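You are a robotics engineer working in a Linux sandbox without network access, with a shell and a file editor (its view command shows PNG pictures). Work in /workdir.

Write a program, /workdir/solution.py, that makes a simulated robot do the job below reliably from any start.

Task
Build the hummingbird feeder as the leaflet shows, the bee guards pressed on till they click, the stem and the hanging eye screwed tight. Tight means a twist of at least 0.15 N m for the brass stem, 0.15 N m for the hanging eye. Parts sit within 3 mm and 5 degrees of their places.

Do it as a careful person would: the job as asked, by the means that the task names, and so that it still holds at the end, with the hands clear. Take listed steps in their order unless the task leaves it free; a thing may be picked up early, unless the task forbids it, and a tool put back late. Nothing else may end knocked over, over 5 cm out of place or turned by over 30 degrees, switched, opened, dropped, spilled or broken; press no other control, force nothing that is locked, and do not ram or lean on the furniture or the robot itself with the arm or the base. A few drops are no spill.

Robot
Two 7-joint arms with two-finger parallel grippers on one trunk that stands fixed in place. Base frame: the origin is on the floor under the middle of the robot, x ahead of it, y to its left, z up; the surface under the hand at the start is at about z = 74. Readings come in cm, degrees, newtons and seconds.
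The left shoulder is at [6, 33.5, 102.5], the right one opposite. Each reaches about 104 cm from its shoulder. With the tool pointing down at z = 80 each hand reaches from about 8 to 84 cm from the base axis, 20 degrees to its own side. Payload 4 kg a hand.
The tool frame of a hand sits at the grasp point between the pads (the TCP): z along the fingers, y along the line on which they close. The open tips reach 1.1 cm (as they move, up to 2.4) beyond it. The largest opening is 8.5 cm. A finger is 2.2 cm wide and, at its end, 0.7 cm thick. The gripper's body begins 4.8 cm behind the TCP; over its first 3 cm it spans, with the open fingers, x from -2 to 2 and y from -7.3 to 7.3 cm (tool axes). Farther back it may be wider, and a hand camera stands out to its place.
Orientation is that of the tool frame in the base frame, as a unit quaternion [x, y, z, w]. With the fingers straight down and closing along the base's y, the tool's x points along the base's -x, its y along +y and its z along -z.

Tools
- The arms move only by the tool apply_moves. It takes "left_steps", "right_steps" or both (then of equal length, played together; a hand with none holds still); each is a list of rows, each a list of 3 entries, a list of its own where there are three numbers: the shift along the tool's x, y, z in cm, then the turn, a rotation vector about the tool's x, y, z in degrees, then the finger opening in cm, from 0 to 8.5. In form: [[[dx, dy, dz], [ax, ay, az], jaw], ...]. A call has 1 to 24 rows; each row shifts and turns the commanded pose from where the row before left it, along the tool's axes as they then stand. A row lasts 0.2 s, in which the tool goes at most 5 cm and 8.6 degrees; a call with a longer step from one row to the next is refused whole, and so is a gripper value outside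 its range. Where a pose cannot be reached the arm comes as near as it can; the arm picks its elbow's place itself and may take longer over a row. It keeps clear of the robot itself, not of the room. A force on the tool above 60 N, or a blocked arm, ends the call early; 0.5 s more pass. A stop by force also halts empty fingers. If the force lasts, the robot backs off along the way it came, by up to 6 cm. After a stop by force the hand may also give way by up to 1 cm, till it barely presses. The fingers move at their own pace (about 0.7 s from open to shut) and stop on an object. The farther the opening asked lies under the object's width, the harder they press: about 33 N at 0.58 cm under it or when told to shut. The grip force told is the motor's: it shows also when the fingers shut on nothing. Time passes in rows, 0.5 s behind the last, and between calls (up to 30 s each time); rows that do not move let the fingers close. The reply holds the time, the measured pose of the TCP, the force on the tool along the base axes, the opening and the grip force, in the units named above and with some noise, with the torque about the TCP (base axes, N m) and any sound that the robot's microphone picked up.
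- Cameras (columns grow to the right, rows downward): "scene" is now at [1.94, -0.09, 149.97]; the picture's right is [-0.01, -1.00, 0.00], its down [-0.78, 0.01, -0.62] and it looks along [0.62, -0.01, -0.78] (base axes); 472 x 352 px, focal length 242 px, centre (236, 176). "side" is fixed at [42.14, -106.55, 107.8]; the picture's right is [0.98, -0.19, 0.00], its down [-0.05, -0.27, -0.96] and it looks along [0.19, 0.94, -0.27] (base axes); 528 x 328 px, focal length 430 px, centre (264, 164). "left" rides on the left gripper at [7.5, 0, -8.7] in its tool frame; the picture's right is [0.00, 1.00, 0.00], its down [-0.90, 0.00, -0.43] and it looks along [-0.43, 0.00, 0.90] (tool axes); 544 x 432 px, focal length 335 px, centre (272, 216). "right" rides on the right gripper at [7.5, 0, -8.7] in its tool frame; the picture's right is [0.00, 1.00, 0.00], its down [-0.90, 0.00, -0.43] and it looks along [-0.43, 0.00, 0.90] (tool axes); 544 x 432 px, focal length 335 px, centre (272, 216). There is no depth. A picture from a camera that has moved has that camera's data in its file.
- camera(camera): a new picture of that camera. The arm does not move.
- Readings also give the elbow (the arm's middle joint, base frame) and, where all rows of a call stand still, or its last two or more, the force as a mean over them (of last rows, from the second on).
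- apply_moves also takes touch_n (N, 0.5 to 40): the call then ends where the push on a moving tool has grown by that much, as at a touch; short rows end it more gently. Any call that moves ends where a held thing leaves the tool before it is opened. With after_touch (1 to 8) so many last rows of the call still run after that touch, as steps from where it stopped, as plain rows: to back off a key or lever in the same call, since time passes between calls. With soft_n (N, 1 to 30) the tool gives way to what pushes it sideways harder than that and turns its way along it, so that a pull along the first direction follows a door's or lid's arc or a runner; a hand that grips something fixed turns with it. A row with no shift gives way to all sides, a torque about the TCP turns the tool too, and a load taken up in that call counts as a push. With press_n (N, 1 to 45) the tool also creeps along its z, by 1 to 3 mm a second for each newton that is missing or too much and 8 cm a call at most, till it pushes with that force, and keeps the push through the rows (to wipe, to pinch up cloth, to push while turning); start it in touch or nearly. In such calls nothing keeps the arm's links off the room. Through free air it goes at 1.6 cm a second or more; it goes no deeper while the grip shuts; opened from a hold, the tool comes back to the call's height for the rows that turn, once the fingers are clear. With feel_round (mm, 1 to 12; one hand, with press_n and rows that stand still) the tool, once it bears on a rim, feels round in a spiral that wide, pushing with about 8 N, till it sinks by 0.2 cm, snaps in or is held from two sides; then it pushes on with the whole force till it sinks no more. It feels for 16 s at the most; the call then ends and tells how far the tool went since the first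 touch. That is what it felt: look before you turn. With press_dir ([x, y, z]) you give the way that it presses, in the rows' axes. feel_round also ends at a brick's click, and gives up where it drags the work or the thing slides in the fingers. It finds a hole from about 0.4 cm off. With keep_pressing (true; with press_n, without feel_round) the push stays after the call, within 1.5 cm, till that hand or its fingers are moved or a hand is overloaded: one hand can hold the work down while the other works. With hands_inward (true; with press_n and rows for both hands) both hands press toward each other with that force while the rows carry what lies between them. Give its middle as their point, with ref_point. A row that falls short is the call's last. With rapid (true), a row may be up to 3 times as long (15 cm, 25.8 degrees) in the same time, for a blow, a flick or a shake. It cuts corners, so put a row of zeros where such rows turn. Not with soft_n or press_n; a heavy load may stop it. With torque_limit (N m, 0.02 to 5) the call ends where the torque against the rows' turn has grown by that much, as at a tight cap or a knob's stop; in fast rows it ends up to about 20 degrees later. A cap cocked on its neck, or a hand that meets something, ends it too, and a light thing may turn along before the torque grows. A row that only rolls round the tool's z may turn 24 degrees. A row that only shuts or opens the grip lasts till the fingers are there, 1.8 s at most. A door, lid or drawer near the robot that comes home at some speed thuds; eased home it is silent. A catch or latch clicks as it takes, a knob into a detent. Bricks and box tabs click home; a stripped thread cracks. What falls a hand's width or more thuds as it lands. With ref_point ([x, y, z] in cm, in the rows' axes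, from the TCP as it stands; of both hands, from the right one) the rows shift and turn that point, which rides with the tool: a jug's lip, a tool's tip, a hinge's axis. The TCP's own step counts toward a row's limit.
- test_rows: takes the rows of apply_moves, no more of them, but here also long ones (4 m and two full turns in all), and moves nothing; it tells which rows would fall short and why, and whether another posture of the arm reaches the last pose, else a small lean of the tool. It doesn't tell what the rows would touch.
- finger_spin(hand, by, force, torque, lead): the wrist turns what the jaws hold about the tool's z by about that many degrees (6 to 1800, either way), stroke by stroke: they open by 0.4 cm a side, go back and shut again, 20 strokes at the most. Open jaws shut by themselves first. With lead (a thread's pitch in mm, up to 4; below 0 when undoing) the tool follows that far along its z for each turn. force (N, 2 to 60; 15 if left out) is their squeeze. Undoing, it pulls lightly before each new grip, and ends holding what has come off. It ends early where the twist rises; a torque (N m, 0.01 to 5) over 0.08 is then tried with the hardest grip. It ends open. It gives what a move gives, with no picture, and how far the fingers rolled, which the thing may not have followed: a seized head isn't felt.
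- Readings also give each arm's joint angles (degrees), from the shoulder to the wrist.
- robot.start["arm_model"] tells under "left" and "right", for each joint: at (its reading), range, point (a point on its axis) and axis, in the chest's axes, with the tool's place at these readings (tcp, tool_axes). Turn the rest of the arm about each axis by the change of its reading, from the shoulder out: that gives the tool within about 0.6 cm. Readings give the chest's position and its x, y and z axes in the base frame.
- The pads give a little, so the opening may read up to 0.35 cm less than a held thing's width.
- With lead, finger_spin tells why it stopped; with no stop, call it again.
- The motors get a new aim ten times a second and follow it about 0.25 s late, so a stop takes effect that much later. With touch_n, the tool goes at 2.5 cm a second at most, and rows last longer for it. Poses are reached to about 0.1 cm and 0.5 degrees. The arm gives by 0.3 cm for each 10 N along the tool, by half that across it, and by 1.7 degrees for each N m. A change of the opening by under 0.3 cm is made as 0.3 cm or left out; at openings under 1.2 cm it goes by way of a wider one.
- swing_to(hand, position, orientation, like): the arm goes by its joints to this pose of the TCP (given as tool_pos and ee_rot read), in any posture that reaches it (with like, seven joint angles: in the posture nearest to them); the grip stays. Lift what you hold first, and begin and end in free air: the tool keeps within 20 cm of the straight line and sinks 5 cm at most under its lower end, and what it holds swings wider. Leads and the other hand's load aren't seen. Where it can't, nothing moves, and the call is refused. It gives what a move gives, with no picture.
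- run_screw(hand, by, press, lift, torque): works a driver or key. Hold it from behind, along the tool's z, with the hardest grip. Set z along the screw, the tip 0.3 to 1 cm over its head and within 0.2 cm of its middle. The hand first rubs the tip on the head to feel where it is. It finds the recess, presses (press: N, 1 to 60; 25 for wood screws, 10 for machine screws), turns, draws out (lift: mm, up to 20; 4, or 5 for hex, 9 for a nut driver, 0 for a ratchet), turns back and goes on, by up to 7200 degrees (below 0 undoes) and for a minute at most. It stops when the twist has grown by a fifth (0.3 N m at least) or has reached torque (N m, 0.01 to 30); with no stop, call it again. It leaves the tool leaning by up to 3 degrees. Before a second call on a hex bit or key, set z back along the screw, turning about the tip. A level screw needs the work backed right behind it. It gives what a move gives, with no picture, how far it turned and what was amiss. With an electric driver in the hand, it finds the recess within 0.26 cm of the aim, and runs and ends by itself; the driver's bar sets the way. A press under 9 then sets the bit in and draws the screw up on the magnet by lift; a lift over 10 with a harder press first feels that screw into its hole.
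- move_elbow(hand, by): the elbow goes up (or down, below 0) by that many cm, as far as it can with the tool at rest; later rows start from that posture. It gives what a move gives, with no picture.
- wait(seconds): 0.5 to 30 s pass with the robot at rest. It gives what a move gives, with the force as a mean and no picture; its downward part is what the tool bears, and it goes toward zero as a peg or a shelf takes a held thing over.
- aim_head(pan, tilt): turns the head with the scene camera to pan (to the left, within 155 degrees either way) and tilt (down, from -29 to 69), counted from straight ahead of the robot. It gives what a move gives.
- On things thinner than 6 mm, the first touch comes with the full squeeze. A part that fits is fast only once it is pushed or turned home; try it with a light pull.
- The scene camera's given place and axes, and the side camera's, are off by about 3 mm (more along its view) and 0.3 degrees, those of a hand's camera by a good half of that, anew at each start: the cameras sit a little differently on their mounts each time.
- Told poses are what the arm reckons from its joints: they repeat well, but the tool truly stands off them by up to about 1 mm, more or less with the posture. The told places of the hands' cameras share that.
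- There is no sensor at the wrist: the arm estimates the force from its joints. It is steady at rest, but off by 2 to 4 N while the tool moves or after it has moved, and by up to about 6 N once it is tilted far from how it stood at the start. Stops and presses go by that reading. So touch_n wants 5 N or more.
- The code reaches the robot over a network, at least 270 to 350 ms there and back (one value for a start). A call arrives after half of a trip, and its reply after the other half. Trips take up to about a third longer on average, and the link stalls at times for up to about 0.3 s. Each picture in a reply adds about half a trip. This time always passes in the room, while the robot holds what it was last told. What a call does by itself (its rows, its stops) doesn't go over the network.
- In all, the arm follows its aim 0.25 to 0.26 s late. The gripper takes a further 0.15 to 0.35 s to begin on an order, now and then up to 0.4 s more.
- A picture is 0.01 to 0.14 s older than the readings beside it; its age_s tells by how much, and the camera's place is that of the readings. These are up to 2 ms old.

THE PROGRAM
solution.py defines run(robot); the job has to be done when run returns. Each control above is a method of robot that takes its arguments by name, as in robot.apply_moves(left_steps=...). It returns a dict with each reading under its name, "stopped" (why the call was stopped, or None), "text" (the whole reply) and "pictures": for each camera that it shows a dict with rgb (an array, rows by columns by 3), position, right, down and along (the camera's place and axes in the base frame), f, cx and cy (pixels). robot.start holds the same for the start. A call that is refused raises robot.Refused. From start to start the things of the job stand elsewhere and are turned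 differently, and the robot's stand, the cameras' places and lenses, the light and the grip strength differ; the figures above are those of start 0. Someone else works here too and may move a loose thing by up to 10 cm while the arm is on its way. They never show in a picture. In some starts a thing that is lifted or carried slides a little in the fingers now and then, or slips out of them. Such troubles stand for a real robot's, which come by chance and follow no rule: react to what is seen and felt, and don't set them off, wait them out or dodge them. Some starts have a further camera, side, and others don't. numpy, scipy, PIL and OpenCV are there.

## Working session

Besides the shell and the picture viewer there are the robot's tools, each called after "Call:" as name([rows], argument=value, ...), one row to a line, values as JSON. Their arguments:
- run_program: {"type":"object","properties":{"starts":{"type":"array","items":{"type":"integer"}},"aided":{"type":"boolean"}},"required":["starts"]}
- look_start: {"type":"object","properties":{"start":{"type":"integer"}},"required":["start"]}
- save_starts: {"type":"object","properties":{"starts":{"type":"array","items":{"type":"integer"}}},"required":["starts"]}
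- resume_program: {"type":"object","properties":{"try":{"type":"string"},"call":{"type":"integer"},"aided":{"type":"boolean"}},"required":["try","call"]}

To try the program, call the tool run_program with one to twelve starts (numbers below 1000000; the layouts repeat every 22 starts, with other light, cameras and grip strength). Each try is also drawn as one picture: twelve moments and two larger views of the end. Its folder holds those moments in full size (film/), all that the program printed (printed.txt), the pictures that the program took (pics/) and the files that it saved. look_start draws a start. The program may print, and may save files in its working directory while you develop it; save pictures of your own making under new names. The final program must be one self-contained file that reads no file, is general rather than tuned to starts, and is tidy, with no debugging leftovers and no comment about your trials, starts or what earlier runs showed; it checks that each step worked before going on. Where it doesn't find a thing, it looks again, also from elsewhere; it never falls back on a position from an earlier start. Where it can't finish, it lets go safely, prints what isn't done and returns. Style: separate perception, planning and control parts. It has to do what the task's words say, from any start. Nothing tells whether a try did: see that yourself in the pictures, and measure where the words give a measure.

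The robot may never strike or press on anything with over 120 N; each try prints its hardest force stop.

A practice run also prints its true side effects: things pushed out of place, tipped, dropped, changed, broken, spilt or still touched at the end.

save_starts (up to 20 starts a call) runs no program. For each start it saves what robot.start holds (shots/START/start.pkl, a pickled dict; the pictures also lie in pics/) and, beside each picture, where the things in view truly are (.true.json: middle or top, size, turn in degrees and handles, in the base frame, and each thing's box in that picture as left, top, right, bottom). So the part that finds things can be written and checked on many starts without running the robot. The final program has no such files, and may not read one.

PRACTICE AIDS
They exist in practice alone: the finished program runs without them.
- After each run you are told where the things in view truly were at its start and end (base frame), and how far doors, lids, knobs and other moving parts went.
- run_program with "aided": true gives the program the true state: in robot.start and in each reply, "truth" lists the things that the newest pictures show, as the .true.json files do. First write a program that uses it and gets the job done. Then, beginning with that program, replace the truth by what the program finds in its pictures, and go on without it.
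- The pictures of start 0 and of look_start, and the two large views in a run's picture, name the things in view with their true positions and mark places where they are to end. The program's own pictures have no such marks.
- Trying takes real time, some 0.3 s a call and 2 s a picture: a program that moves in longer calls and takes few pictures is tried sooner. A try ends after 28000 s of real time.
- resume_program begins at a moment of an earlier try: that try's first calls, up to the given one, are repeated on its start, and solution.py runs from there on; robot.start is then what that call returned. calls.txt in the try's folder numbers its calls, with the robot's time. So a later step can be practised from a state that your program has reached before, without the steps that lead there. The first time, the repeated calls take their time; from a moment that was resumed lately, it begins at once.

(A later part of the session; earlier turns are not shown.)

```bash
cd /workdir; cat src/c_planning.py
```

```text
# ======================================================================================
# Planning
# ======================================================================================

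SIDE = {"left": 1, "right": -1}
PARK_JOINTS = np.array([-47.6, 28.1, -45.7, 91.6, 21.1, 69.3, 87.7])
JOINT_MARGIN = 12
BEST_SITE = np.array([50.0, 0.0, TABLE])


@dataclass(frozen=True)
class Handle:
    """How a part is taken: where along its axis, the opening, its width there, and how low the tips go."""
    along: float
    opening: float
    width: float
    floor: float = 0.2


STANDING_HANDLE = {
    "dish": Handle(2.4, 3.4, 1.6, 1.6), "ring": Handle(PERCH_HEIGHT, 2.0, 0.72, 0.55),
    "cover": Handle(1.7, 4.2, 2.5, 1.1), "stem": Handle(7.0, 2.6, 0.5, 6.15),
    "flower": Handle(0.7, 4.8, 3.0, 0.25), "guard": Handle(0.9, 3.2, 1.6, 0.4),
    "moat": Handle(1.8, 6.4, 4.8, 1.0), "eye": Handle(3.35, 3.0, 0.45, 1.95)}
LYING_HANDLE = {
    "stem": Handle(3.1, 2.8, 0.8), "eye": Handle(0.45, 3.7, 2.2), "guard": Handle(0.8, 3.0, 1.6, 0.15),
    "moat": Handle(1.4, 6.4, 4.8), "flower": Handle(0.6, 4.8, 3.0)}
FLOWER_BY_FACES = Handle(0.6, 2.8, 1.2, 1.4)
TURNING_GRIP = {"stem": (12.8, 3.2), "eye": (18.4, 4.5)}
NUT_OPENING = 3.8


@dataclass
class Grasp:
    """A way to take a part, and what it is good for: to fit it, to tip it toward its foot, or just to move it."""
    hand: str
    pose: np.ndarray
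    handle: Handle
    purpose: str
    cost: float


def tool_pose(yaw, lean=0, roll=0):
    """Fingers down, the camera behind them as seen along yaw; a lean swings the tips that way."""
    return turn(Z, yaw) @ turn(Y, -lean) @ turn(X, roll) @ turn(Y, 180)


def split(poses):
    """Each tool pose's lean from straight down, as a rotation vector, and its yaw."""
    axis = np.cross(-Z, poses[:, :3, 2])
    size = np.linalg.norm(axis, axis=1, keepdims=True)
    lean = axis / np.maximum(size, 1e-9) * np.arctan2(size, -poses[:, 2, 2:3])
    ahead = Rotation.from_rotvec(-lean).apply(-poses[:, :3, 0])
    return lean, np.degrees(np.arctan2(ahead[:, 1], ahead[:, 0]))


def blend(starts, goals, shares, long_way=False):
    """Poses on the way from starts to goals, indexed by share and then by pair."""
    (lean0, yaw0), (lean1, yaw1) = split(starts), split(goals)
    swing = wrap(yaw1 - yaw0)
    swing = swing - np.where(long_way, np.copysign(360, swing), 0)
    shares = np.asarray(shares)[:, None, None]
    leans = Rotation.from_rotvec((lean0 + shares * (lean1 - lean0)).reshape(-1, 3))
    yaws = Rotation.from_rotvec(np.radians(yaw0[:, None] + shares * swing[:, None]).reshape(-1, 1) * Z)
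    poses = np.tile(np.eye(4), (len(shares), len(starts), 1, 1))
    poses[..., :3, :3] = ((leans * yaws).as_matrix() * [-1, 1, -1]).reshape(len(shares), -1, 3, 3)
    poses[..., :3, 3] = starts[:, :3, 3] + shares * (goals[:, :3, 3] - starts[:, :3, 3])
    return poses


def path(start, goal, stride, angle, eased=False):
    """Poses from a start (left out) to a goal, no farther apart than a stride and an angle."""
    rough = blend(start[None], goal[None], np.linspace(0, 1, 13))[:, 0]
    turned = 12 * max(np.linalg.norm(rotation_vector(inverse(a) @ b)) for a, b in zip(rough, rough[1:]))
    need = max(np.linalg.norm(place_of(goal) - place_of(start)) / stride, turned / angle)
    count = max(1, int(np.ceil(need)))
    speeds = np.r_[0.25, 0.6, np.ones(count - 1), 0.6, 0.25] if eased and need > 1 else np.ones(count)
    return blend(start[None], goal[None], np.cumsum(speeds) / speeds.sum())[:, 0]


class Chain:
    """The joints of one arm; foretells the postures that it takes as its tool is led along."""

    def __init__(self, model, chest):
        self.rest, self.limits = np.array(model["at"]), np.array(model["range"])
        self.points = carry(chest, model["point"])
        self.axes = np.array([unit(chest[:3, :3] @ axis) for axis in model["axis"]])
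        tool = shift(model["tcp"])
        tool[:3, :3] = Rotation.from_matrix(np.transpose(model["tool_axes"])).as_matrix()
        self.tool = chest @ tool
        self.shoulder = self.points[1]

    def forward(self, joints):
        """Tool poses and Jacobians (metres and radians) for a batch of postures."""
        frames = np.tile(np.eye(4), (len(joints), 1, 1))
        axes, points = [], []
        for axis, point, angles in zip(self.axes, self.points, np.radians(joints - self.rest).T):
            axes.append(frames[:, :3, :3] @ axis)
            points.append(frames[:, :3, :3] @ point + frames[:, :3, 3])
            step = np.tile(np.eye(4), (len(joints), 1, 1))
            step[:, :3, :3] = Rotation.from_rotvec(angles[:, None] * axis).as_matrix()
            step[:, :3, 3] = point - step[:, :3, :3] @ point
            frames = frames @ step
        frames = frames @ self.tool
        levers = (frames[:, :3, 3] - np.array(points)) / 100
        return frames, np.concatenate([np.cross(axes, levers), axes], axis=2).transpose(1, 2, 0)

    def room(self, joints):
        """For a batch of postures, the least angle left to the end of a joint or to a straight wrist."""
        return np.c_[joints - self.limits[:, 0], self.limits[:, 1] - joints, abs(joints[:, 5])].min(axis=1)

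    def follow(self, joints, route):
        """Leads postures along their routes; gives the last postures and the least room left to a joint's end."""
        margin, bend = np.full(len(joints), 90.0), np.sign(joints[:, 5])
        grace = np.maximum(5 - self.room(joints), 0)
        for goals in (*route, route[-1], route[-1]):
            poses, jacobians = self.forward(joints)
            twist = Rotation.from_matrix(goals[:, :3, :3] @ poses[:, :3, :3].transpose(0, 2, 1)).as_rotvec()
            error = np.c_[(goals[:, :3, 3] - poses[:, :3, 3]) / 100, twist]
            square = jacobians @ jacobians.transpose(0, 2, 1) + 1e-5 * np.eye(6)
            step = (jacobians.transpose(0, 2, 1) @ np.linalg.solve(square, error[..., None]))[..., 0]
            joints = joints + np.degrees(step).clip(-45, 45)
            margin = np.minimum.reduce([margin, self.room(joints), bend * joints[:, 5]])
        return joints, np.where(np.linalg.norm(error, axis=1) < 0.004, margin + grace, -90)

    def reach(self, joints, starts, goals, either_way=True):
        """Like follow, from starts to goals; where the last joint runs out, the tool may yaw the other way round."""
        count = len(goals)
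        joints, starts = np.broadcast_to(joints, (count, 7)), np.array(np.broadcast_to(starts, (count, 4, 4)))
        ends, margin = self.follow(joints, blend(starts, goals, np.arange(1, 13) / 12))
        again = np.flatnonzero((margin < 2) & (abs(ends[:, 6]) > 170) & either_way)
        if len(again):
            other, room = self.follow(joints[again], blend(starts[again], goals[again], np.arange(1, 21) / 20, True))
            better = room > margin[again]
            again = again[better]
            ends[again], margin[again] = other[better], room[better]
        return ends, margin


def strain(arm, *stages):
    """The cost of leading an arm through stages of poses, one pose each for every candidate.

    The first stage is reached either way round, the later ones the short way.  The cost is infinite
    where a joint would come too near its end.
    """
    joints, starts, cost = arm.joints, arm.pose, 0
    for number, goals in enumerate(map(np.array, stages)):
        ends, margin = arm.chain.reach(joints, starts, goals, number == 0)
        room = arm.chain.room(ends)
        cost = cost + np.where((margin < 3) | (room < JOINT_MARGIN), np.inf,
                               abs(ends - joints).sum(axis=1) / 100 + np.maximum(28 - room, 0) / 10)
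        joints, starts = ends, goals
    return cost


def clearance(pose, boxes, points):
    """The least distance from these boxes, given in the tool frame, to the points."""
    local = carry(inverse(pose), points[gap(points, place_of(pose)) < 32])
    boxes = np.array(boxes)
    local = local[np.all((local > boxes[..., 0].min(axis=0) - 3) & (local < boxes[..., 1].max(axis=0) + 3), axis=1)]
    outside = np.maximum(np.maximum(boxes[..., 0] - local[:, None], local[:, None] - boxes[..., 1]), 0)
    return np.sqrt((outside ** 2).sum(axis=2).min(initial=9))


def lowest(pose, boxes):
    """How high above the table the lowest corner of these boxes is."""
    return pose[2, 3] + (np.array(boxes) * pose[2, :3, None]).min(axis=2).sum(axis=1).min() - TABLE


def gripper_points(arm):
    return carry(arm.pose, cloud([box(*b) for b in gripper_boxes(arm.width)], 1.5))


def cheapest(costs, extra):
    """The index with the least sum of its cost and a costly, non-negative extra; None if all are infinite."""
    best, least = None, np.inf
    for index in np.argsort(costs):
        if costs[index] >= least:
            break
        total = costs[index] + extra(index)
        if total < least:
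            best, least = index, total
    return best, least


def crowding(distance, need=0.5):
    return np.inf if distance < need else 2 * max(0, need + 0.8 - distance)


def grip_pose(orientation, point, handle, centred=False):
    """The tool pose that has a point between the pads, with the fingertips as low as the handle allows."""
    toward_low_corner = 0 if centred else np.clip(-orientation[2, 0], -0.6, 0.6)
    pose = shift(point) @ orientation @ shift(-toward_low_corner * X)
    spare = min(lowest(pose, finger_boxes(width)[:2]) for width in (handle.width, handle.opening)) - handle.floor
    depth = max(spare / pose[2, 2], finger_end(handle.width) - 1.6)
    return pose @ shift(-depth * Z) if depth < finger_end(handle.width) - 0.15 else None


def handle_of(part):
    return (STANDING_HANDLE if part.standing else LYING_HANDLE)[part.kind]


def raising_grip(part, yaw=None):
    """The leaning grip with which a lying part can be tipped onto its foot, or an inverted one onto its side."""
    handle = handle_of(part)
    orientation = tool_pose(azimuth(-part.pose[:3, 2]) if yaw is None else yaw, 40 if part.kind == "stem" else 45)
    return grip_pose(orientation, carry(part.pose, handle.along * Z), handle, part.kind != "guard")


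def ways_to_take(part):
    """All (pose, handle, purpose, cost) by which a part might be taken."""
    kind, handle, ways = part.kind, handle_of(part), []
    point = carry(part.pose, handle.along * Z)
    if kind == "ring":
        for angle in np.add.outer(np.arange(5) * 72, (24, 36, 48)).ravel():
            out = part.pose[:3, :3] @ ((PERCH_RADIUS + 0.05) * heading(angle))
            ways += [(grip_pose(tool_pose(azimuth(out) + side), point + out, handle), "fit", 0) for side in (90, -90)]
    elif part.standing:
        yaws = azimuth(part.pose[:3, 1]) + np.array([0, 180]) if kind == "eye" else np.arange(0, 360, 15)
        for yaw, lean in itertools.product(yaws, (0, 8, -8, 15, -15, 24, -24, 32, -32, 40, -40)):
            direct = abs(lean) <= (0 if kind in THREAD_TRAVEL else 24 if kind in BIG else 15)
            ways.append((grip_pose(tool_pose(yaw, lean), point, handle), "fit" if direct else "bring",
                         abs(lean) / 5 + 12 * (not direct)))
    elif part.inverted:
        ways += [(raising_grip(part, yaw), "raise", 0) for yaw in range(0, 360, 15)]
        ways += [(grip_pose(tool_pose(yaw, lean), point, handle), "bring", 12 + abs(lean) / 5)
                 for yaw in range(0, 360, 15) for lean in (0, 15, -15, 30, -30)]
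    else:
        foot = azimuth(-part.pose[:3, 2])
        ways.append((raising_grip(part), "raise", 0))
        for flip, skew, lean, roll in itertools.product((0, 180), (0, 15, -15, 30, -30),
                                                        (0, 15, -15, 28, -28, 40, -40), (0, 12, -12)):
            ways.append((grip_pose(tool_pose(foot + flip + skew, lean, roll), point, handle), "bring",
                         12 + abs(lean) / 10 + abs(skew) / 6 + abs(roll) / 3))
    return [(pose, handle, purpose, cost) for pose, purpose, cost in ways if pose is not None]


def ways_to_rescue(part):
    """Ways to pick up a part that may lean among others: also less open, less deep or off its middle."""
    level = part.levelled()
    ways = [(pose, handle, cost % 12) for pose, handle, purpose, cost in ways_to_take(level) if purpose != "raise"]
    if part.kind == "flower" and level.lying:
        ways += [(grip_pose(tool_pose(azimuth(level.pose[:3, 2]) + side, lean), level.middle + 0.6 * Z, FLOWER_BY_FACES),
                  FLOWER_BY_FACES, 4 + abs(lean) / 10) for side in (90, -90) for lean in (0, 20, -20)]
    tip = part.pose @ inverse(level.pose)
    ways = [(tip @ shift(higher * Z) @ pose @ shift(aside * X), replace(handle, opening=handle.opening - narrower),
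             "rescue", cost + 3 * narrower + 6 * higher + 3 * abs(aside))
            for pose, handle, cost in ways if (tip @ pose)[2, 2] < -0.7
            for narrower, higher, aside in itertools.product((0, 0.8), (0, 0.4), (0, 0.5, -0.5))]
    return [way for way in ways if lowest(way[0], finger_boxes(way[1].width)[:2]) > part.bottom - TABLE + 0.1]


def lookout(part, pose):
    """Where the tool waits, turned as for the grasp, to have a last look at a part."""
    aside = (part.middle - place_of(pose)) * [0.7, 0.7, 0] * (part.kind == "ring")
    return shift(aside + (6 if part.kind in BIG else 1.5) * Z) @ pose @ shift(-6 * Z)


def centred(part, grasp, tool):
    """The pose of a part once the fingers, shutting at this tool pose, have drawn it to their middle."""
    across = tool[:3, 1]
    return shift(across * (across @ (place_of(tool) - place_of(grasp.pose))) * [1, 1, 0]) @ part.pose


def next_attitude(part, grasp):
    """How a part is to rest when it is put down from a grasp."""
    if grasp.purpose != "raise":
        return part.levelled().pose
    return turn(grasp.pose[:3, 1], 90) @ part.pose if part.inverted else np.eye(4)


def survey_poses(side, close):
    """Poses from which one camera sees all of its half of the table."""
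    height, rows, columns = ((24, ((40, 0), (57, 0), (74, 18)), (54, 36, 16, -2)) if close
                             else (32, ((48, 0), (65, 14)), (48, 28, 6)))
    return [shift([x, side * y, TABLE + height]) @ turn(Y, -lean) @ tool_pose(90 * side)
            for number, (x, lean) in enumerate(rows) for y in columns[::-1 if number % 2 else 1]]


def plan_look(arm, place, height, yaw, slant):
    """A pose from which the camera sees a place from above with about this lean, at the given yaw or an easy one."""
    poses, costs = [], []
    for angle, lean in itertools.product(range(0, 360, 30), (0, 15, -15, 30)):
        eye = np.array([*place[:2], TABLE + height + 8.7]) - np.tan(np.radians(15 + lean)) * (height + 8) * heading(angle)
        poses.append(shift(eye) @ tool_pose(angle, lean) @ shift([-7.5, 0, 8.7]))
        costs.append(abs(lean - slant) / 5 + (0 if yaw is None else abs(wrap(angle - yaw)) / 20))
    costs = costs + strain(arm, poses)
    return poses[costs.argmin()] if np.isfinite(costs.min()) else None


def plan_grasp(arms, part, scene, hemmed_in=False):
    """The best way for any of these arms to take a part; None if there is none."""
    ways = ways_to_rescue(part) if hemmed_in else ways_to_take(part)
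    obstacles = scene.obstacles(but=[old for old in scene.loose if gap(old.middle, part.middle) < 1.5])
    obstacles = obstacles[obstacles[:, 2] > part.bottom + 0.1]
    options = []
    for arm in arms if ways else ():
        across = max(0, -SIDE[arm.hand] * part.middle[1])
        costs = strain(arm, [lookout(part, way[0]) for way in ways], [way[0] for way in ways])
        costs += [way[3] + across / 5 + (np.inf if across > 25 else 0) for way in ways]

        def cramped(index):
            pose, handle = ways[index][:2]
            boxes = gripper_boxes(handle.opening)
            if lowest(pose, boxes[4:]) < 0.8 or clearance(pose, boxes[8:], part.points) < 0.4:
                return np.inf
            end = finger_end(handle.width)
            boxes.append(((-1.1, 1.1), (-handle.opening / 2, handle.opening / 2), (end - 3.75, end)))
            stops = [shift(up * Z) @ pose for up in (0, 3, 6)] + [lookout(part, pose)]
            return crowding(min(clearance(stop, boxes, obstacles) for stop in stops), 0.1 if hemmed_in else 0.35)

        index, cost = cheapest(costs, cramped)
        if index is not None:
            options.append(Grasp(arm.hand, *ways[index][:3], cost))
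    return min(options, key=lambda grasp: grasp.cost, default=None)


def free_radius(scene, places):
    """How far each place is from the nearest thing on the table; the inside of the ring doesn't count as free."""
    rings = [gap(places, ring.middle) - PERCH_RADIUS for ring in scene.known("ring")]
    return np.min([cKDTree(scene.obstacles()[:, :2]).query(places[:, :2])[0], *rings], axis=0)


def plan_site(scene, dish):
    """Where to build the feeder, and the loose parts that are in the way there."""
    near = (gap(scene.CELLS, BEST_SITE) < 10) & (scene.room > 15)
    places = np.vstack([scene.CELLS[near], at_height(dish.pose, TABLE)[None, :3, 3]])
    costs = (gap(places, BEST_SITE) / 4) ** 2 + 1.5 * (np.arange(len(places)) < len(places) - 1)
    others = [part for part in scene.loose if part is not dish]
    spare = np.array([cKDTree(part.points[:, :2]).query(places[:, :2])[0] - (8.8 if part.kind == "ring" else 12.3)
                      for part in others])
    for part, room in zip(others, spare):
        costs += np.where(room < 0, 7 if part.kind in BIG else 4, 0.3 * np.maximum(2 - room, 0))
    best = costs.argmin()
    return places[best], [part for part, room in zip(others, spare) if room[best] < 0]


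def plan_push(arms, scene, part):
    """A hand, the pose in which its open fingers come up to the perch, and a push that takes the feeder to a good site.

    Where a part is given, the push leads away from it.
    """
    feeder, options, lengths = scene.feeder, [], np.arange(4, 16)
    rooms = [(old, 12.3) for old in scene.loose if old is not part] + [(part, 13.5)] * bool(part)
    obstacles = np.vstack([scene.obstacles()] + [old.points for old, _ in rooms])
    for yaw in azimuth(feeder.place - part.middle) + np.arange(-75, 76, 15) if part else range(0, 360, 15):
        sites = feeder.place + lengths[:, None] * heading(yaw)
        costs = lengths / 2 + (gap(sites, BEST_SITE) / 4) ** 2 + 4 * sum(
            np.maximum(room - gap(old.points[:, None], sites).min(axis=0), 0) for old, room in rooms)
        push = sites[costs.argmin()] - feeder.place
        start = upright(feeder.place - 11.9 * heading(yaw), TABLE + 3.2) @ tool_pose(yaw)
        stages = [shift(8 * Z) @ start], [start], [shift(push) @ start]
        cost = costs.min() + crowding(
            min(clearance(shift(up * Z) @ start, gripper_boxes(8.5), obstacles) for up in (0, 3, 6)), 0.3)
        options += [(cost + strain(arm, *stages)[0], arm.hand, start, push) for arm in arms]
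    cost, *plan = min(options, key=lambda option: option[0])
    return plan if np.isfinite(cost) else None


def plan_put_down(arm, scene, keep_off, place=None):
    """The tool pose that rests the held part on the given place, or else on a free one."""
    load, attitude = arm.load, arm.load.attitude
    obstacles = scene.obstacles()
    if place is None:
        cells = scene.CELLS[::2, ::2][scene.room[::2, ::2] > RADIUS[load.kind] + 6]
        spare = np.minimum(free_radius(scene, cells), gap(cells, keep_off) - 13) - RADIUS[load.kind]
        ranges = gap(cells, arm.chain.shoulder)
        worth = (gap(cells, place_of(arm.pose)) / 12 + gap(cells, keep_off) / 15 + np.maximum(abs(ranges - 52) - 8, 0) / 2
                 + np.maximum(7 - spare, 0) / 1.5 + np.maximum(8 - SIDE[arm.hand] * cells[:, 1], 0) / 5)
        order = [index for index in np.argsort(worth) if spare[index] > 2][:100:5]
        places = list(zip(cells[order], worth[order]))
    else:
        places = [(place, 0)]
    level = shift(-carry(attitude, HEIGHT[load.kind] / 2 * Z)) @ attitude
    level = shift((TABLE - carry(level, np.vstack(SHAPES[load.kind]))[:, 2].min()) * Z) @ level
    boxes = gripper_boxes(load.release)
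    poses, next_grips, costs = [], [], []
    for (spot, worth), spin in itertools.product(places, range(0, 360, 20)):
        rest = Part(load.kind, shift(spot * [1, 1, 0]) @ turn(Z, spin) @ level)
        pose = rest.pose @ inverse(load.pose)
        too_low = max(0, 0.1 - lowest(pose, finger_boxes(arm.width)[:2]), 0.6 - lowest(pose, boxes[4:]))
        poses.append(shift(too_low * Z) @ pose)
        next_grips.append(raising_grip(rest) if rest.lying else pose)
        costs.append(worth)
    if not poses:
        return None
    costs = costs + strain(arm, [shift(7 * Z) @ pose for pose in poses], poses) + strain(arm, next_grips) / 2
    index, _ = cheapest(costs, lambda i: crowding(clearance(poses[i], boxes, obstacles), 0.8) + crowding(
        min(clearance(next_grips[i] @ shift(-back * Z), boxes, obstacles) for back in (0, 6)), 1.2))
    return None if index is None else poses[index]


def plan_seating(arm, scene):
    """The tool pose that has the held part on its seat, and the port chosen (None on the feeder's axis)."""
    load, feeder = arm.load, scene.feeder
    options = [(feeder.seat(load.kind, port) @ turn(Z, spin) @ inverse(load.pose), port)
               for port in feeder.free_ports(load.kind) for spin in range(0, 360, 8)]
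    stages = [[shift(8 * Z) @ pose for pose, _ in options], [pose for pose, _ in options]]
    if load.kind in THREAD_TRAVEL:
        stages += [[turn(Z, angle, feeder.place) @ pose for pose, _ in options] for angle in (-95, -190)]
    costs = strain(arm, *stages) + [gap(place_of(pose), place_of(arm.pose)) / 6 for pose, _ in options]
    obstacles = scene.obstacles(but=["cover", "dish"] + ["stem", "moat"] * (load.kind in ("moat", "eye"))
                                + ["flower"] * (load.kind == "guard"))
    boxes = gripper_boxes(load.release)
    index, _ = cheapest(costs, lambda i: crowding(
        min(clearance(shift(up * Z) @ options[i][0], boxes, obstacles) for up in (0, 3, 6)), 0.3))
    return None if index is None else options[index]


def plan_hover(arm, scene, seated, marks):
    """A pose near the seat from which the camera sees the marked points past the held part."""
    load = arm.load
    entry = shift((ENTRY[load.kind] - SEAT[load.kind]) * Z) @ seated
    back, aside = unit(seated[:3, 0] * [-1, -1, 0]), seated[:3, 1]
    obstacles = scene.obstacles()
    poses, costs = [], []
    for up, backward, sideways in itertools.product((1.5, 2.5, 3.5, 4.5, 6, 8, 11), (0, 1.5, 3, 5),
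                                                    (0, 3, -3, 6, -6, 12, -12, 15, -15)):
        pose = shift(up * Z + backward * back + sideways * aside) @ entry
        pixels = load.view.project(carry(load.view.tool @ inverse(pose), marks))
        in_view = all(load.view.clear(pixels + side).all() for side in ((8, 8), (8, -8), (-8, 8), (-8, -8)))
        poses.append(pose)
        costs.append(up + 0.4 * backward + 0.4 * abs(sideways) + (0 if in_view else 50 - 2 * up))

    def in_the_way(index):
        way = path(at_height(entry, poses[index][2, 3]), poses[index], 1, 10)
        return crowding(min(clearance(step, arm.boxes, obstacles) for step in way), 1)

    index, _ = cheapest(costs + strain(arm, poses) / 4, in_the_way)
    return shift(6 * Z) @ entry if index is None else poses[index]


def plan_travel(arm, goal, obstacles, need):
    """The corners of a low way to a goal that goes up, across and down with the room needed; None if there is none."""
    start, boxes = arm.pose, arm.boxes
    need = min(need, max(clearance(goal, boxes, obstacles) - 0.1, 0.7))

    def free(pose):
        return lowest(pose, boxes) > 1.2 and clearance(pose, boxes, obstacles) > need

    def clear_lifts(pose):
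        least = next((up for up in range(25) if free(shift(up * Z) @ pose)), 25)
        return least + np.array([0, 3, 6, 10, 15])

    ways = np.array(list(itertools.product(clear_lifts(start), clear_lifts(goal), (0, 5, 11, 18), (0, 1))))
    firsts, seconds = (np.array([shift(up * Z) @ pose for up in ups]) for pose, ups in zip((start, goal), ways.T))
    middles = blend(firsts, seconds, [0.5], ways[:, 3] > 0)[0]
    middles[:, 2, 3] += ways[:, 2]
    corners = np.array([np.broadcast_to(start, firsts.shape), firsts, middles, seconds,
                        np.broadcast_to(goal, firsts.shape)])
    route = [poses for here, there, count in zip(corners, corners[1:], (3, 10, 10, 3))
             for poses in blend(here, there, np.arange(1, count + 1) / count)]
    ends, margin = arm.chain.follow(np.tile(arm.joints, (len(ways), 1)), route)
    costs = ways @ [1, 0.7, 1.2, 15] + np.where(margin < 2, np.inf, np.maximum(12 - margin, 0))
    index, _ = cheapest(costs + 2 * np.maximum(15 - arm.chain.room(ends), 0), lambda i: 0 if all(
        free(pose) for leg in (1, 2) for pose in path(corners[leg, i], corners[leg + 1, i], 1.5, 8)) else np.inf)
    if index is None:
        return None
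    return corners[[1, 2, 3, 4] if ways[index, 2:].any() else [1, 3, 4], index]


def plan_press(arm, scene, port):
    """The pose in which the shut fingertips rest on a guard that is home."""
    top = carry(scene.feeder.seat("guard", port), HEIGHT["guard"] * Z)
    ways = list(itertools.product(range(0, 360, 15), (0, 10, -10)))
    poses = [shift(top) @ tool_pose(yaw, lean) @ shift(-finger_end(0) * Z) for yaw, lean in ways]
    costs = strain(arm, [shift(4 * Z) @ pose for pose in poses], poses) + [abs(lean) / 2 for _, lean in ways]
    obstacles = scene.feeder.part("stem").points
    index, _ = cheapest(costs, lambda i: crowding(
        min(clearance(shift(up * Z) @ poses[i], gripper_boxes(0), obstacles) for up in (0, 3, 6)), 0.8))
    return None if index is None else poses[index]


def plan_turning_grip(arm, feeder, kind):
    """An upright pose on the stem's collar or the eye's ring from which the hand can give half a turn."""
    yaws = azimuth(feeder.part("eye").pose[:3, 1]) + np.array([0, 180]) if kind == "eye" else range(0, 360, 15)
    poses = [upright(feeder.place, TABLE + TURNING_GRIP[kind][0]) @ tool_pose(yaw) for yaw in yaws]
    costs = strain(arm, [shift(5 * Z) @ pose for pose in poses],
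                   *([turn(Z, angle, feeder.place) @ pose for pose in poses] for angle in (0, -95, -190)))
    return poses[costs.argmin()] if np.isfinite(costs.min()) else None


def plan_hold(arm, worker, scene):
    """The pose in which the shut fingertips bear on the cover, between two ports on the arm's own side."""
    feeder = scene.feeder
    obstacles = np.vstack([scene.obstacles(but=["cover", "dish"]), gripper_points(worker)])
    poses, costs = [], []
    for angle, skew, lean in itertools.product(azimuth(feeder.pose[:3, 0]) + 36 + 72 * np.arange(5),
                                               (0, 12, -12, 24, -24, 36, -36), (35, -35, 42, -42)):
        spot = feeder.place + 5.7 * heading(angle) + (SEAT["cover"] + PLATE_TOP) * Z
        corner = np.array([1.1 * np.sign(lean), 0, finger_end(0)])
        poses.append(shift(spot) @ tool_pose(angle + skew + 180 * (lean > 0), lean) @ shift(-corner))
        costs.append(abs(wrap(angle + skew - 90 * SIDE[arm.hand])) / 10 + abs(skew) / 12 + abs(lean - 35) / 12)
    costs = costs + strain(arm, [pose @ shift(-12 * Z) for pose in poses], poses)
    index, _ = cheapest(costs, lambda i: crowding(min(
        clearance(shift(up * Z) @ poses[i], gripper_boxes(0), obstacles) for up in (0, 2.5)), 0.3))
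    return None if index is None else poses[index]


def plan_nut_grip(arm, holder, scene, swing):
    """A leaning pose on the stem's nut, with the stem passing beside the palm, that can swing clockwise."""
    obstacles = np.vstack([scene.obstacles(but=["stem", "cover", "dish"]), gripper_points(holder)])
    nut = scene.feeder.place + (SEAT["stem"] + 0.85) * Z
    poses = [shift(nut) @ tool_pose(yaw, lean) @ shift([0.1 * -np.sign(lean), 0, -1.9])
             for yaw in range(0, 360, 10) for lean in (25, -25)]
    arcs = [[turn(Z, -swing * share, nut) @ pose for pose in poses] for share in (0, 0.5, 1)]
    costs = strain(arm, [shift(12 * Z) @ pose for pose in poses], *arcs)
    boxes = gripper_boxes(NUT_OPENING)
    index, _ = cheapest(costs, lambda i: crowding(min(
        clearance(shift(up * Z) @ arc[i], boxes, obstacles) for arc in arcs for up in (0, 5, 10)), 1.0))
    return None if index is None else poses[index]
```

```bash
cd /workdir; sed -n 1,380p src/d_control.py
```

```text
# ======================================================================================
# Control
# ======================================================================================

NAME = {"dish": "nectar dish", "ring": "perch ring", "cover": "cover", "stem": "brass stem",
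        "flower": "flower", "guard": "bee guard", "moat": "ant moat", "eye": "hanging eye"}
OPEN, SHUT = 8.5, 0.0
SNAP_FORCES, HOLD_FORCE, GIVE = (26, 36), 20, 0.06
TIGHT = {"stem": 0.2, "eye": 0.3}


class Trouble(Exception):
    """A step went wrong; it may be tried again."""


class Obstructed(Trouble):
    """A step went wrong that may succeed with the feeder standing elsewhere."""


class Link:
    """The robot, its latest readings, and whether it has heard a click."""

    def __init__(self, robot):
        self.robot = robot
        self.readings = dict(robot.start)
        self.clicked = False

    def call(self, name, **arguments):
        try:
            reply = getattr(self.robot, name)(**arguments)
        except self.robot.Refused as refusal:
            raise Trouble(f"the robot refused: {refusal}") from refusal
        self.readings.update(reply)
        self.clicked |= bool(re.search("heard:.*(snap|click)", reply["text"]))
        return reply


@dataclass
class Load:
    """A part in a hand: its pose in the tool frame, and how it is to rest when it is put down."""
    kind: str
    pose: np.ndarray
    attitude: np.ndarray
    width: float
    release: float
    view: View = None


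class Arm:
    """One arm with its gripper and its camera."""

    def __init__(self, link, hand):
        self.link, self.hand = link, hand
        chest = shift(link.readings["chest position"])
        chest[:3, :3] = np.transpose(link.readings["chest axes"])
        self.chain = Chain(link.readings["arm_model"][hand], chest)
        self.home = shift([48, 46 * SIDE[hand], TABLE + 24]) @ tool_pose(90 * SIDE[hand])
        self.mount = inverse(self.pose) @ camera_pose(link.readings["pictures"][hand])
        self.aim, self.jaw = self.pose, OPEN
        self.load = None
        self.table = None
        self.mount_error = np.zeros(3)

    def reading(self, name):
        return np.array(self.link.readings[f"{self.hand}_{name}"], float)

    @property
    def pose(self):
        pose = shift(self.reading("tool_pos"))
        pose[:3, :3] = Rotation.from_quat(self.reading("ee_rot")).as_matrix()
        return pose

    @property
    def joints(self):
        return self.reading("joint angles")

    @property
    def width(self):
        return float(self.reading("width"))

    @property
    def held(self):
        return Part(self.load.kind, self.pose @ self.load.pose)

    @property
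    def boxes(self):
        """The room that the gripper and its load take up."""
        boxes = gripper_boxes(max(self.width, self.jaw))
        if self.load:
            points = carry(self.load.pose, CLOUD[self.load.kind])
            boxes.append(np.c_[points.min(axis=0), points.max(axis=0)])
        return boxes

    def picture(self):
        """A new picture; its camera's place also tells where the tool has come to rest."""
        picture = self.link.call("camera", camera=self.hand)["pictures"][self.hand]
        pose = camera_pose(picture) @ inverse(self.mount)
        self.link.readings[f"{self.hand}_tool_pos"] = place_of(pose)
        self.link.readings[f"{self.hand}_ee_rot"] = Rotation.from_matrix(pose[:3, :3]).as_quat()
        return picture

    def view_of(self, picture):
        return View(picture, self.pose, self.width, self.table, self.mount_error)

    def look(self):
        return self.view_of(self.picture())

    def play(self, poses, jaws=None, **options):
        """Leads the tool through poses, one row each; gives the last reply."""
        steps = [inverse(before) @ after for before, after in zip([self.aim, *poses], poses)]
        rows = [[place_of(step).tolist(), rotation_vector(step).tolist(), jaw]
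                for step, jaw in zip(steps, jaws or [self.jaw] * len(steps))]
        for first in range(0, len(rows), 24):
            reply = self.link.call("apply_moves", **{f"{self.hand}_steps": rows[first:first + 24]}, **options)
            self.aim = self.pose if reply["stopped"] else poses[min(first + 24, len(rows)) - 1]
            if self.load and self.width < 0.55 * self.load.width:
                kind, self.load = self.load.kind, None
                raise Trouble(f"the {NAME[kind]} slipped out of the fingers")
            if reply["stopped"]:
                break
        return reply

    def move(self, *corners):
        """Goes through free air by straight legs, making up for half of the error that the arm stood at."""
        self.aim = blend(self.aim[None], self.pose[None], [0.5])[0, 0]
        legs = zip([self.aim, *corners], corners)
        reply = self.play([pose for leg in legs for pose in path(*leg, 3 if self.load else 4.5, 8, eased=True)])
        if reply["stopped"] or np.linalg.norm(place_of(self.pose) - place_of(corners[-1])) > 2.5:
            raise Trouble(f"the {self.hand} arm didn't get through: {reply['stopped']}")

    def settle(self, pose):
        """Goes to a nearby pose and takes out what is left of the error."""
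        for _ in range(3):
            error = inverse(self.pose) @ pose
            if np.linalg.norm(place_of(error)) > 0.13 or np.linalg.norm(rotation_vector(error)) > 0.7:
                self.move(pose)

    def feel(self, goal, force, stride=0.25):
        """Goes toward a goal, but stops at a touch of this force."""
        length = np.linalg.norm(place_of(goal) - place_of(self.aim))
        return self.play(path(self.aim, goal, max(stride, length / 23), 4), touch_n=force)

    def feel_round(self):
        """Slides round in a small spiral under a downward push, till the load sinks onto what it rests on."""
        self.play([self.aim] * 2, press_n=10, feel_round=4, press_dir=(-self.aim[2, :3]).tolist())
        self.aim = self.pose

    def rise(self, height):
        self.move(shift(height * Z) @ self.aim)

    def grip(self, jaw):
        self.jaw = jaw
        self.play([self.aim] * 2)

    def let_go(self):
        release, self.load = self.load.release, None
        self.grip(release)

    def twist_released(self, jaw):
        """Opens the fingers; gives the clockwise twist in N m that they bore till then."""
        self.link.call("wait", seconds=0.5)
        before = self.reading("moment")[2]
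        self.grip(jaw)
        self.link.call("wait", seconds=0.5)
        return before - self.reading("moment")[2]

    def unwind(self):
        """At home, brings the joints back to their usual posture."""
        if abs(self.joints - PARK_JOINTS).max() > 25:
            self.link.call("swing_to", hand=self.hand, position=place_of(self.home).tolist(),
                           orientation=Rotation.from_matrix(self.home[:3, :3]).as_quat().tolist(),
                           like=PARK_JOINTS.tolist())
            self.aim = self.home


class Job:
    """Carries out the leaflet's steps, checks each, and tries again where one fails."""

    def __init__(self, robot):
        self.link = Link(robot)
        self.arms = {hand: Arm(self.link, hand) for hand in SIDE}
        self.arm = self.arms["left"]
        self.scene = Scene()
        self.site = BEST_SITE
        self.unfinished = None
        self.pushed = False

    @property
    def feeder(self):
        return self.scene.feeder

    def other(self, arm):
        return next(other for other in self.arms.values() if other is not arm)

    # ---- getting about

    def travel(self, arm, goal, jaw=None):
        arm.jaw = arm.jaw if jaw is None else jaw
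        obstacles = np.vstack([self.scene.obstacles(), gripper_points(self.other(arm))])
        for need in (1.5, 0.8, 0.3):
            corners = plan_travel(arm, goal, obstacles, need)
            if corners is not None:
                return arm.move(*corners)
        raise Trouble(f"no free way for the {arm.hand} arm")

    def park(self, arm):
        if gap(place_of(arm.pose), place_of(arm.home)) > 3 or arm.pose[2, 3] < arm.home[2, 3] - 3:
            try:
                self.travel(arm, arm.home)
            except Trouble:
                with suppress(Trouble):
                    arm.move(at_height(arm.pose, max(arm.pose[2, 3], arm.home[2, 3] + 4)))
        arm.unwind()

    def use(self, hand):
        """Gives the arm that is to work next, with the other one out of its way."""
        self.arm = self.arms[hand]
        self.park(self.other(self.arm))
        return self.arm

    # ---- looking

    def sweep(self, close):
        """Leads each camera over its half of the table; gives the arm at every stop that it gets to."""
        for hand, side in SIDE.items():
            arm = self.use(hand)
            self.park(arm)
            for pose in survey_poses(side, close):
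                try:
                    self.travel(arm, pose, OPEN)
                except Trouble:
                    continue
                yield arm

    def first_look(self):
        """Learns the cameras' places and colours, the table top and where the parts lie."""
        shots = [(arm, arm.picture(), arm.pose, arm.width) for arm in self.sweep(close=False)]
        for arm in self.arms.values():
            own = [shot[1:] for shot in shots if shot[0] is arm]
            arm.table = np.median([table_colour(picture) for picture, _, _ in own], axis=0)
            arm.mount_error = np.median([mount_error(View(*shot, arm.table), shot[2])[0] for shot in own], axis=0)
            for shot in own:
                view = View(*shot, arm.table, arm.mount_error)
                self.scene.note(view)
                self.scene.chart(view)
        self.scene.finish_chart()

    def look_over(self, place, height=22, yaw=None, slant=0):
        """A view of a place from above."""
        hand = self.arm.hand if SIDE[self.arm.hand] * place[1] > -12 else self.other(self.arm).hand
        arm = self.use(hand)
        pose = plan_look(arm, place, height, yaw, slant)
        if pose is None:
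            raise Trouble("no way to look there")
        self.travel(arm, pose, OPEN)
        return arm.look()

    def search(self, kind):
        """Looks over the table till as many parts of a kind are known as are still needed."""
        for close in (True, False):
            stops = self.sweep(close)
            while self.scene.missing(kind) and (arm := next(stops, None)):
                self.scene.note(arm.look())

    def find_feeder(self):
        """Finds the feeder again; gives the view of it."""
        for height, yaw in ((26, None), (32, 90), (32, -90)):
            view = self.look_over(self.feeder.place, height, yaw)
            if self.feeder.follow(view):
                self.scene.note(view)
                return view
        raise Trouble("the feeder isn't to be seen")

    def look_round(self):
        """Slanting views of the feeder from four sides, shifted so that they agree on its place."""
        views, places = [], []
        for yaw in (90, 180, -90, 0):
            views.append(self.look_over(self.feeder.place, 19, yaw, 15))
            self.feeder.follow(views[-1])
            places.append(self.feeder.place.copy())
        middle = np.median(places, axis=0)
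        self.feeder.pose = shift(middle - self.feeder.place) @ self.feeder.pose
        for view, place in zip(views, places):
            view.eye += (middle - place) * (gap(middle, place) < 0.6)
        return views

    # ---- handling loose parts

    def plan_take(self, parts):
        """One of these parts and a grasp for it, if need be from the arms' home postures."""
        for _ in range(2):
            for part in sorted(parts, key=lambda part: gap(part.middle, place_of(self.arm.pose))):
                grasp = plan_grasp(self.arms.values(), part, self.scene)
                if grasp:
                    return part, grasp
            self.park(self.arm)
        self.rescue(parts[0])
        raise Trouble(f"no way to take the {NAME[parts[0].kind]}")

    def sight(self, arm, part):
        """The part as seen from close by, in place of what was known of it."""
        if part in self.scene.loose:
            self.scene.loose.remove(part)
        for rise in (0, 7, 9):
            if rise:
                arm.jaw = OPEN
                arm.rise(rise)
            seen = [found for found in self.scene.note(arm.look())
                    if found.kind == part.kind and gap(found.middle, part.middle) < 12]
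            if seen:
                return min(seen, key=lambda found: gap(found.middle, part.middle))
        raise Trouble(f"the {NAME[part.kind]} isn't where it was")

    def take(self, parts):
        """Grips one of these parts; gives the arm, and what the grasp is good for."""
        for _ in range(4):
            expected, grasp = self.plan_take(parts)
            arm = self.use(grasp.hand)
            self.travel(arm, lookout(expected, grasp.pose), grasp.handle.opening)
            parts = [self.sight(arm, expected)]
            grasp = plan_grasp([arm], parts[0], self.scene)
            if grasp and gap(parts[0].middle, expected.middle) < 2.5:
                self.pinch(arm, parts[0], grasp)
                return arm, grasp.purpose
        raise Trouble(f"the {NAME[parts[0].kind]} can't be got at")

    def pinch(self, arm, part, grasp):
        handle, rescuing = grasp.handle, grasp.purpose == "rescue"
        depth = part.points[:, 2].max() - TABLE - lowest(grasp.pose, finger_boxes(handle.opening))
        above = shift(max(2.5, depth + 1) * Z) @ grasp.pose
        self.travel(arm, above, handle.opening)
        arm.settle(above)
        if arm.feel(grasp.pose, 9, 0.5)["stopped"] and arm.pose[2, 3] > grasp.pose[2, 3] + 0.4:
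            raise Trouble(f"the fingers met something over the {NAME[part.kind]}")
        arm.grip(SHUT)
        self.scene.remove(part)
        if abs(arm.width - handle.width) > 0.2 + (0.22 if rescuing else 0.12) * handle.width:
            arm.grip(handle.opening)
            raise Trouble(f"the fingers missed the {NAME[part.kind]}")
        pose = centred(part, grasp, arm.pose)
        view = arm.look()
        measured = None if rescuing else measure_held(view, Part(part.kind, pose))
        release = handle.opening + 1.8 * (grasp.purpose == "raise" and part.kind == "eye")
        arm.load = Load(part.kind, inverse(arm.pose) @ (pose if measured is None else measured),
                        next_attitude(part, grasp), arm.width, release)
        arm.load.view = view.behind(arm.held)

    def put_down(self, arm, place=None):
        """Rests the held part on the table, at the given place or a free one within easy reach."""
        pose = plan_put_down(arm, self.scene, self.site if self.feeder is None else self.feeder.place, place)
        if pose is None:
            raise Trouble(f"no place to put the {NAME[arm.load.kind]}")
        self.travel(arm, shift(1.5 * Z) @ pose)
        arm.feel(shift(-0.25 * Z) @ pose, 7, 0.15)
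        part = arm.held
        self.scene.loose.append(part)
        arm.let_go()
        arm.rise(max(3, part.points[:, 2].max() - lowest(arm.pose, arm.boxes) - TABLE + 1.5))
        return part

    def rescue(self, part):
        """Frees a part that is hemmed in: the feeder is pushed away from it, or it is picked out and put down."""
        beside = self.feeder and self.feeder.count("ring") and self.feeder.room_to(part) < 3 and part.bottom < TABLE + 1.5
        grasp = plan_grasp(self.arms.values(), part, self.scene, hemmed_in=True)
        if beside and (not grasp or part.bottom < TABLE + 0.7 and not self.pushed):
            self.push_feeder(part)
            self.scene.note(self.look_over(part.middle))
        elif grasp:
            arm = self.use(grasp.hand)
            self.pinch(arm, part, grasp)
            self.put_down(arm)
        else:
            raise Obstructed(f"the {NAME[part.kind]} can't be got at")

    def push_feeder(self, away_from=None):
        """Slides the feeder to a better site, with the open fingers against its perch."""
        self.pushed = True
        plan = plan_push(self.arms.values(), self.scene, away_from)
```

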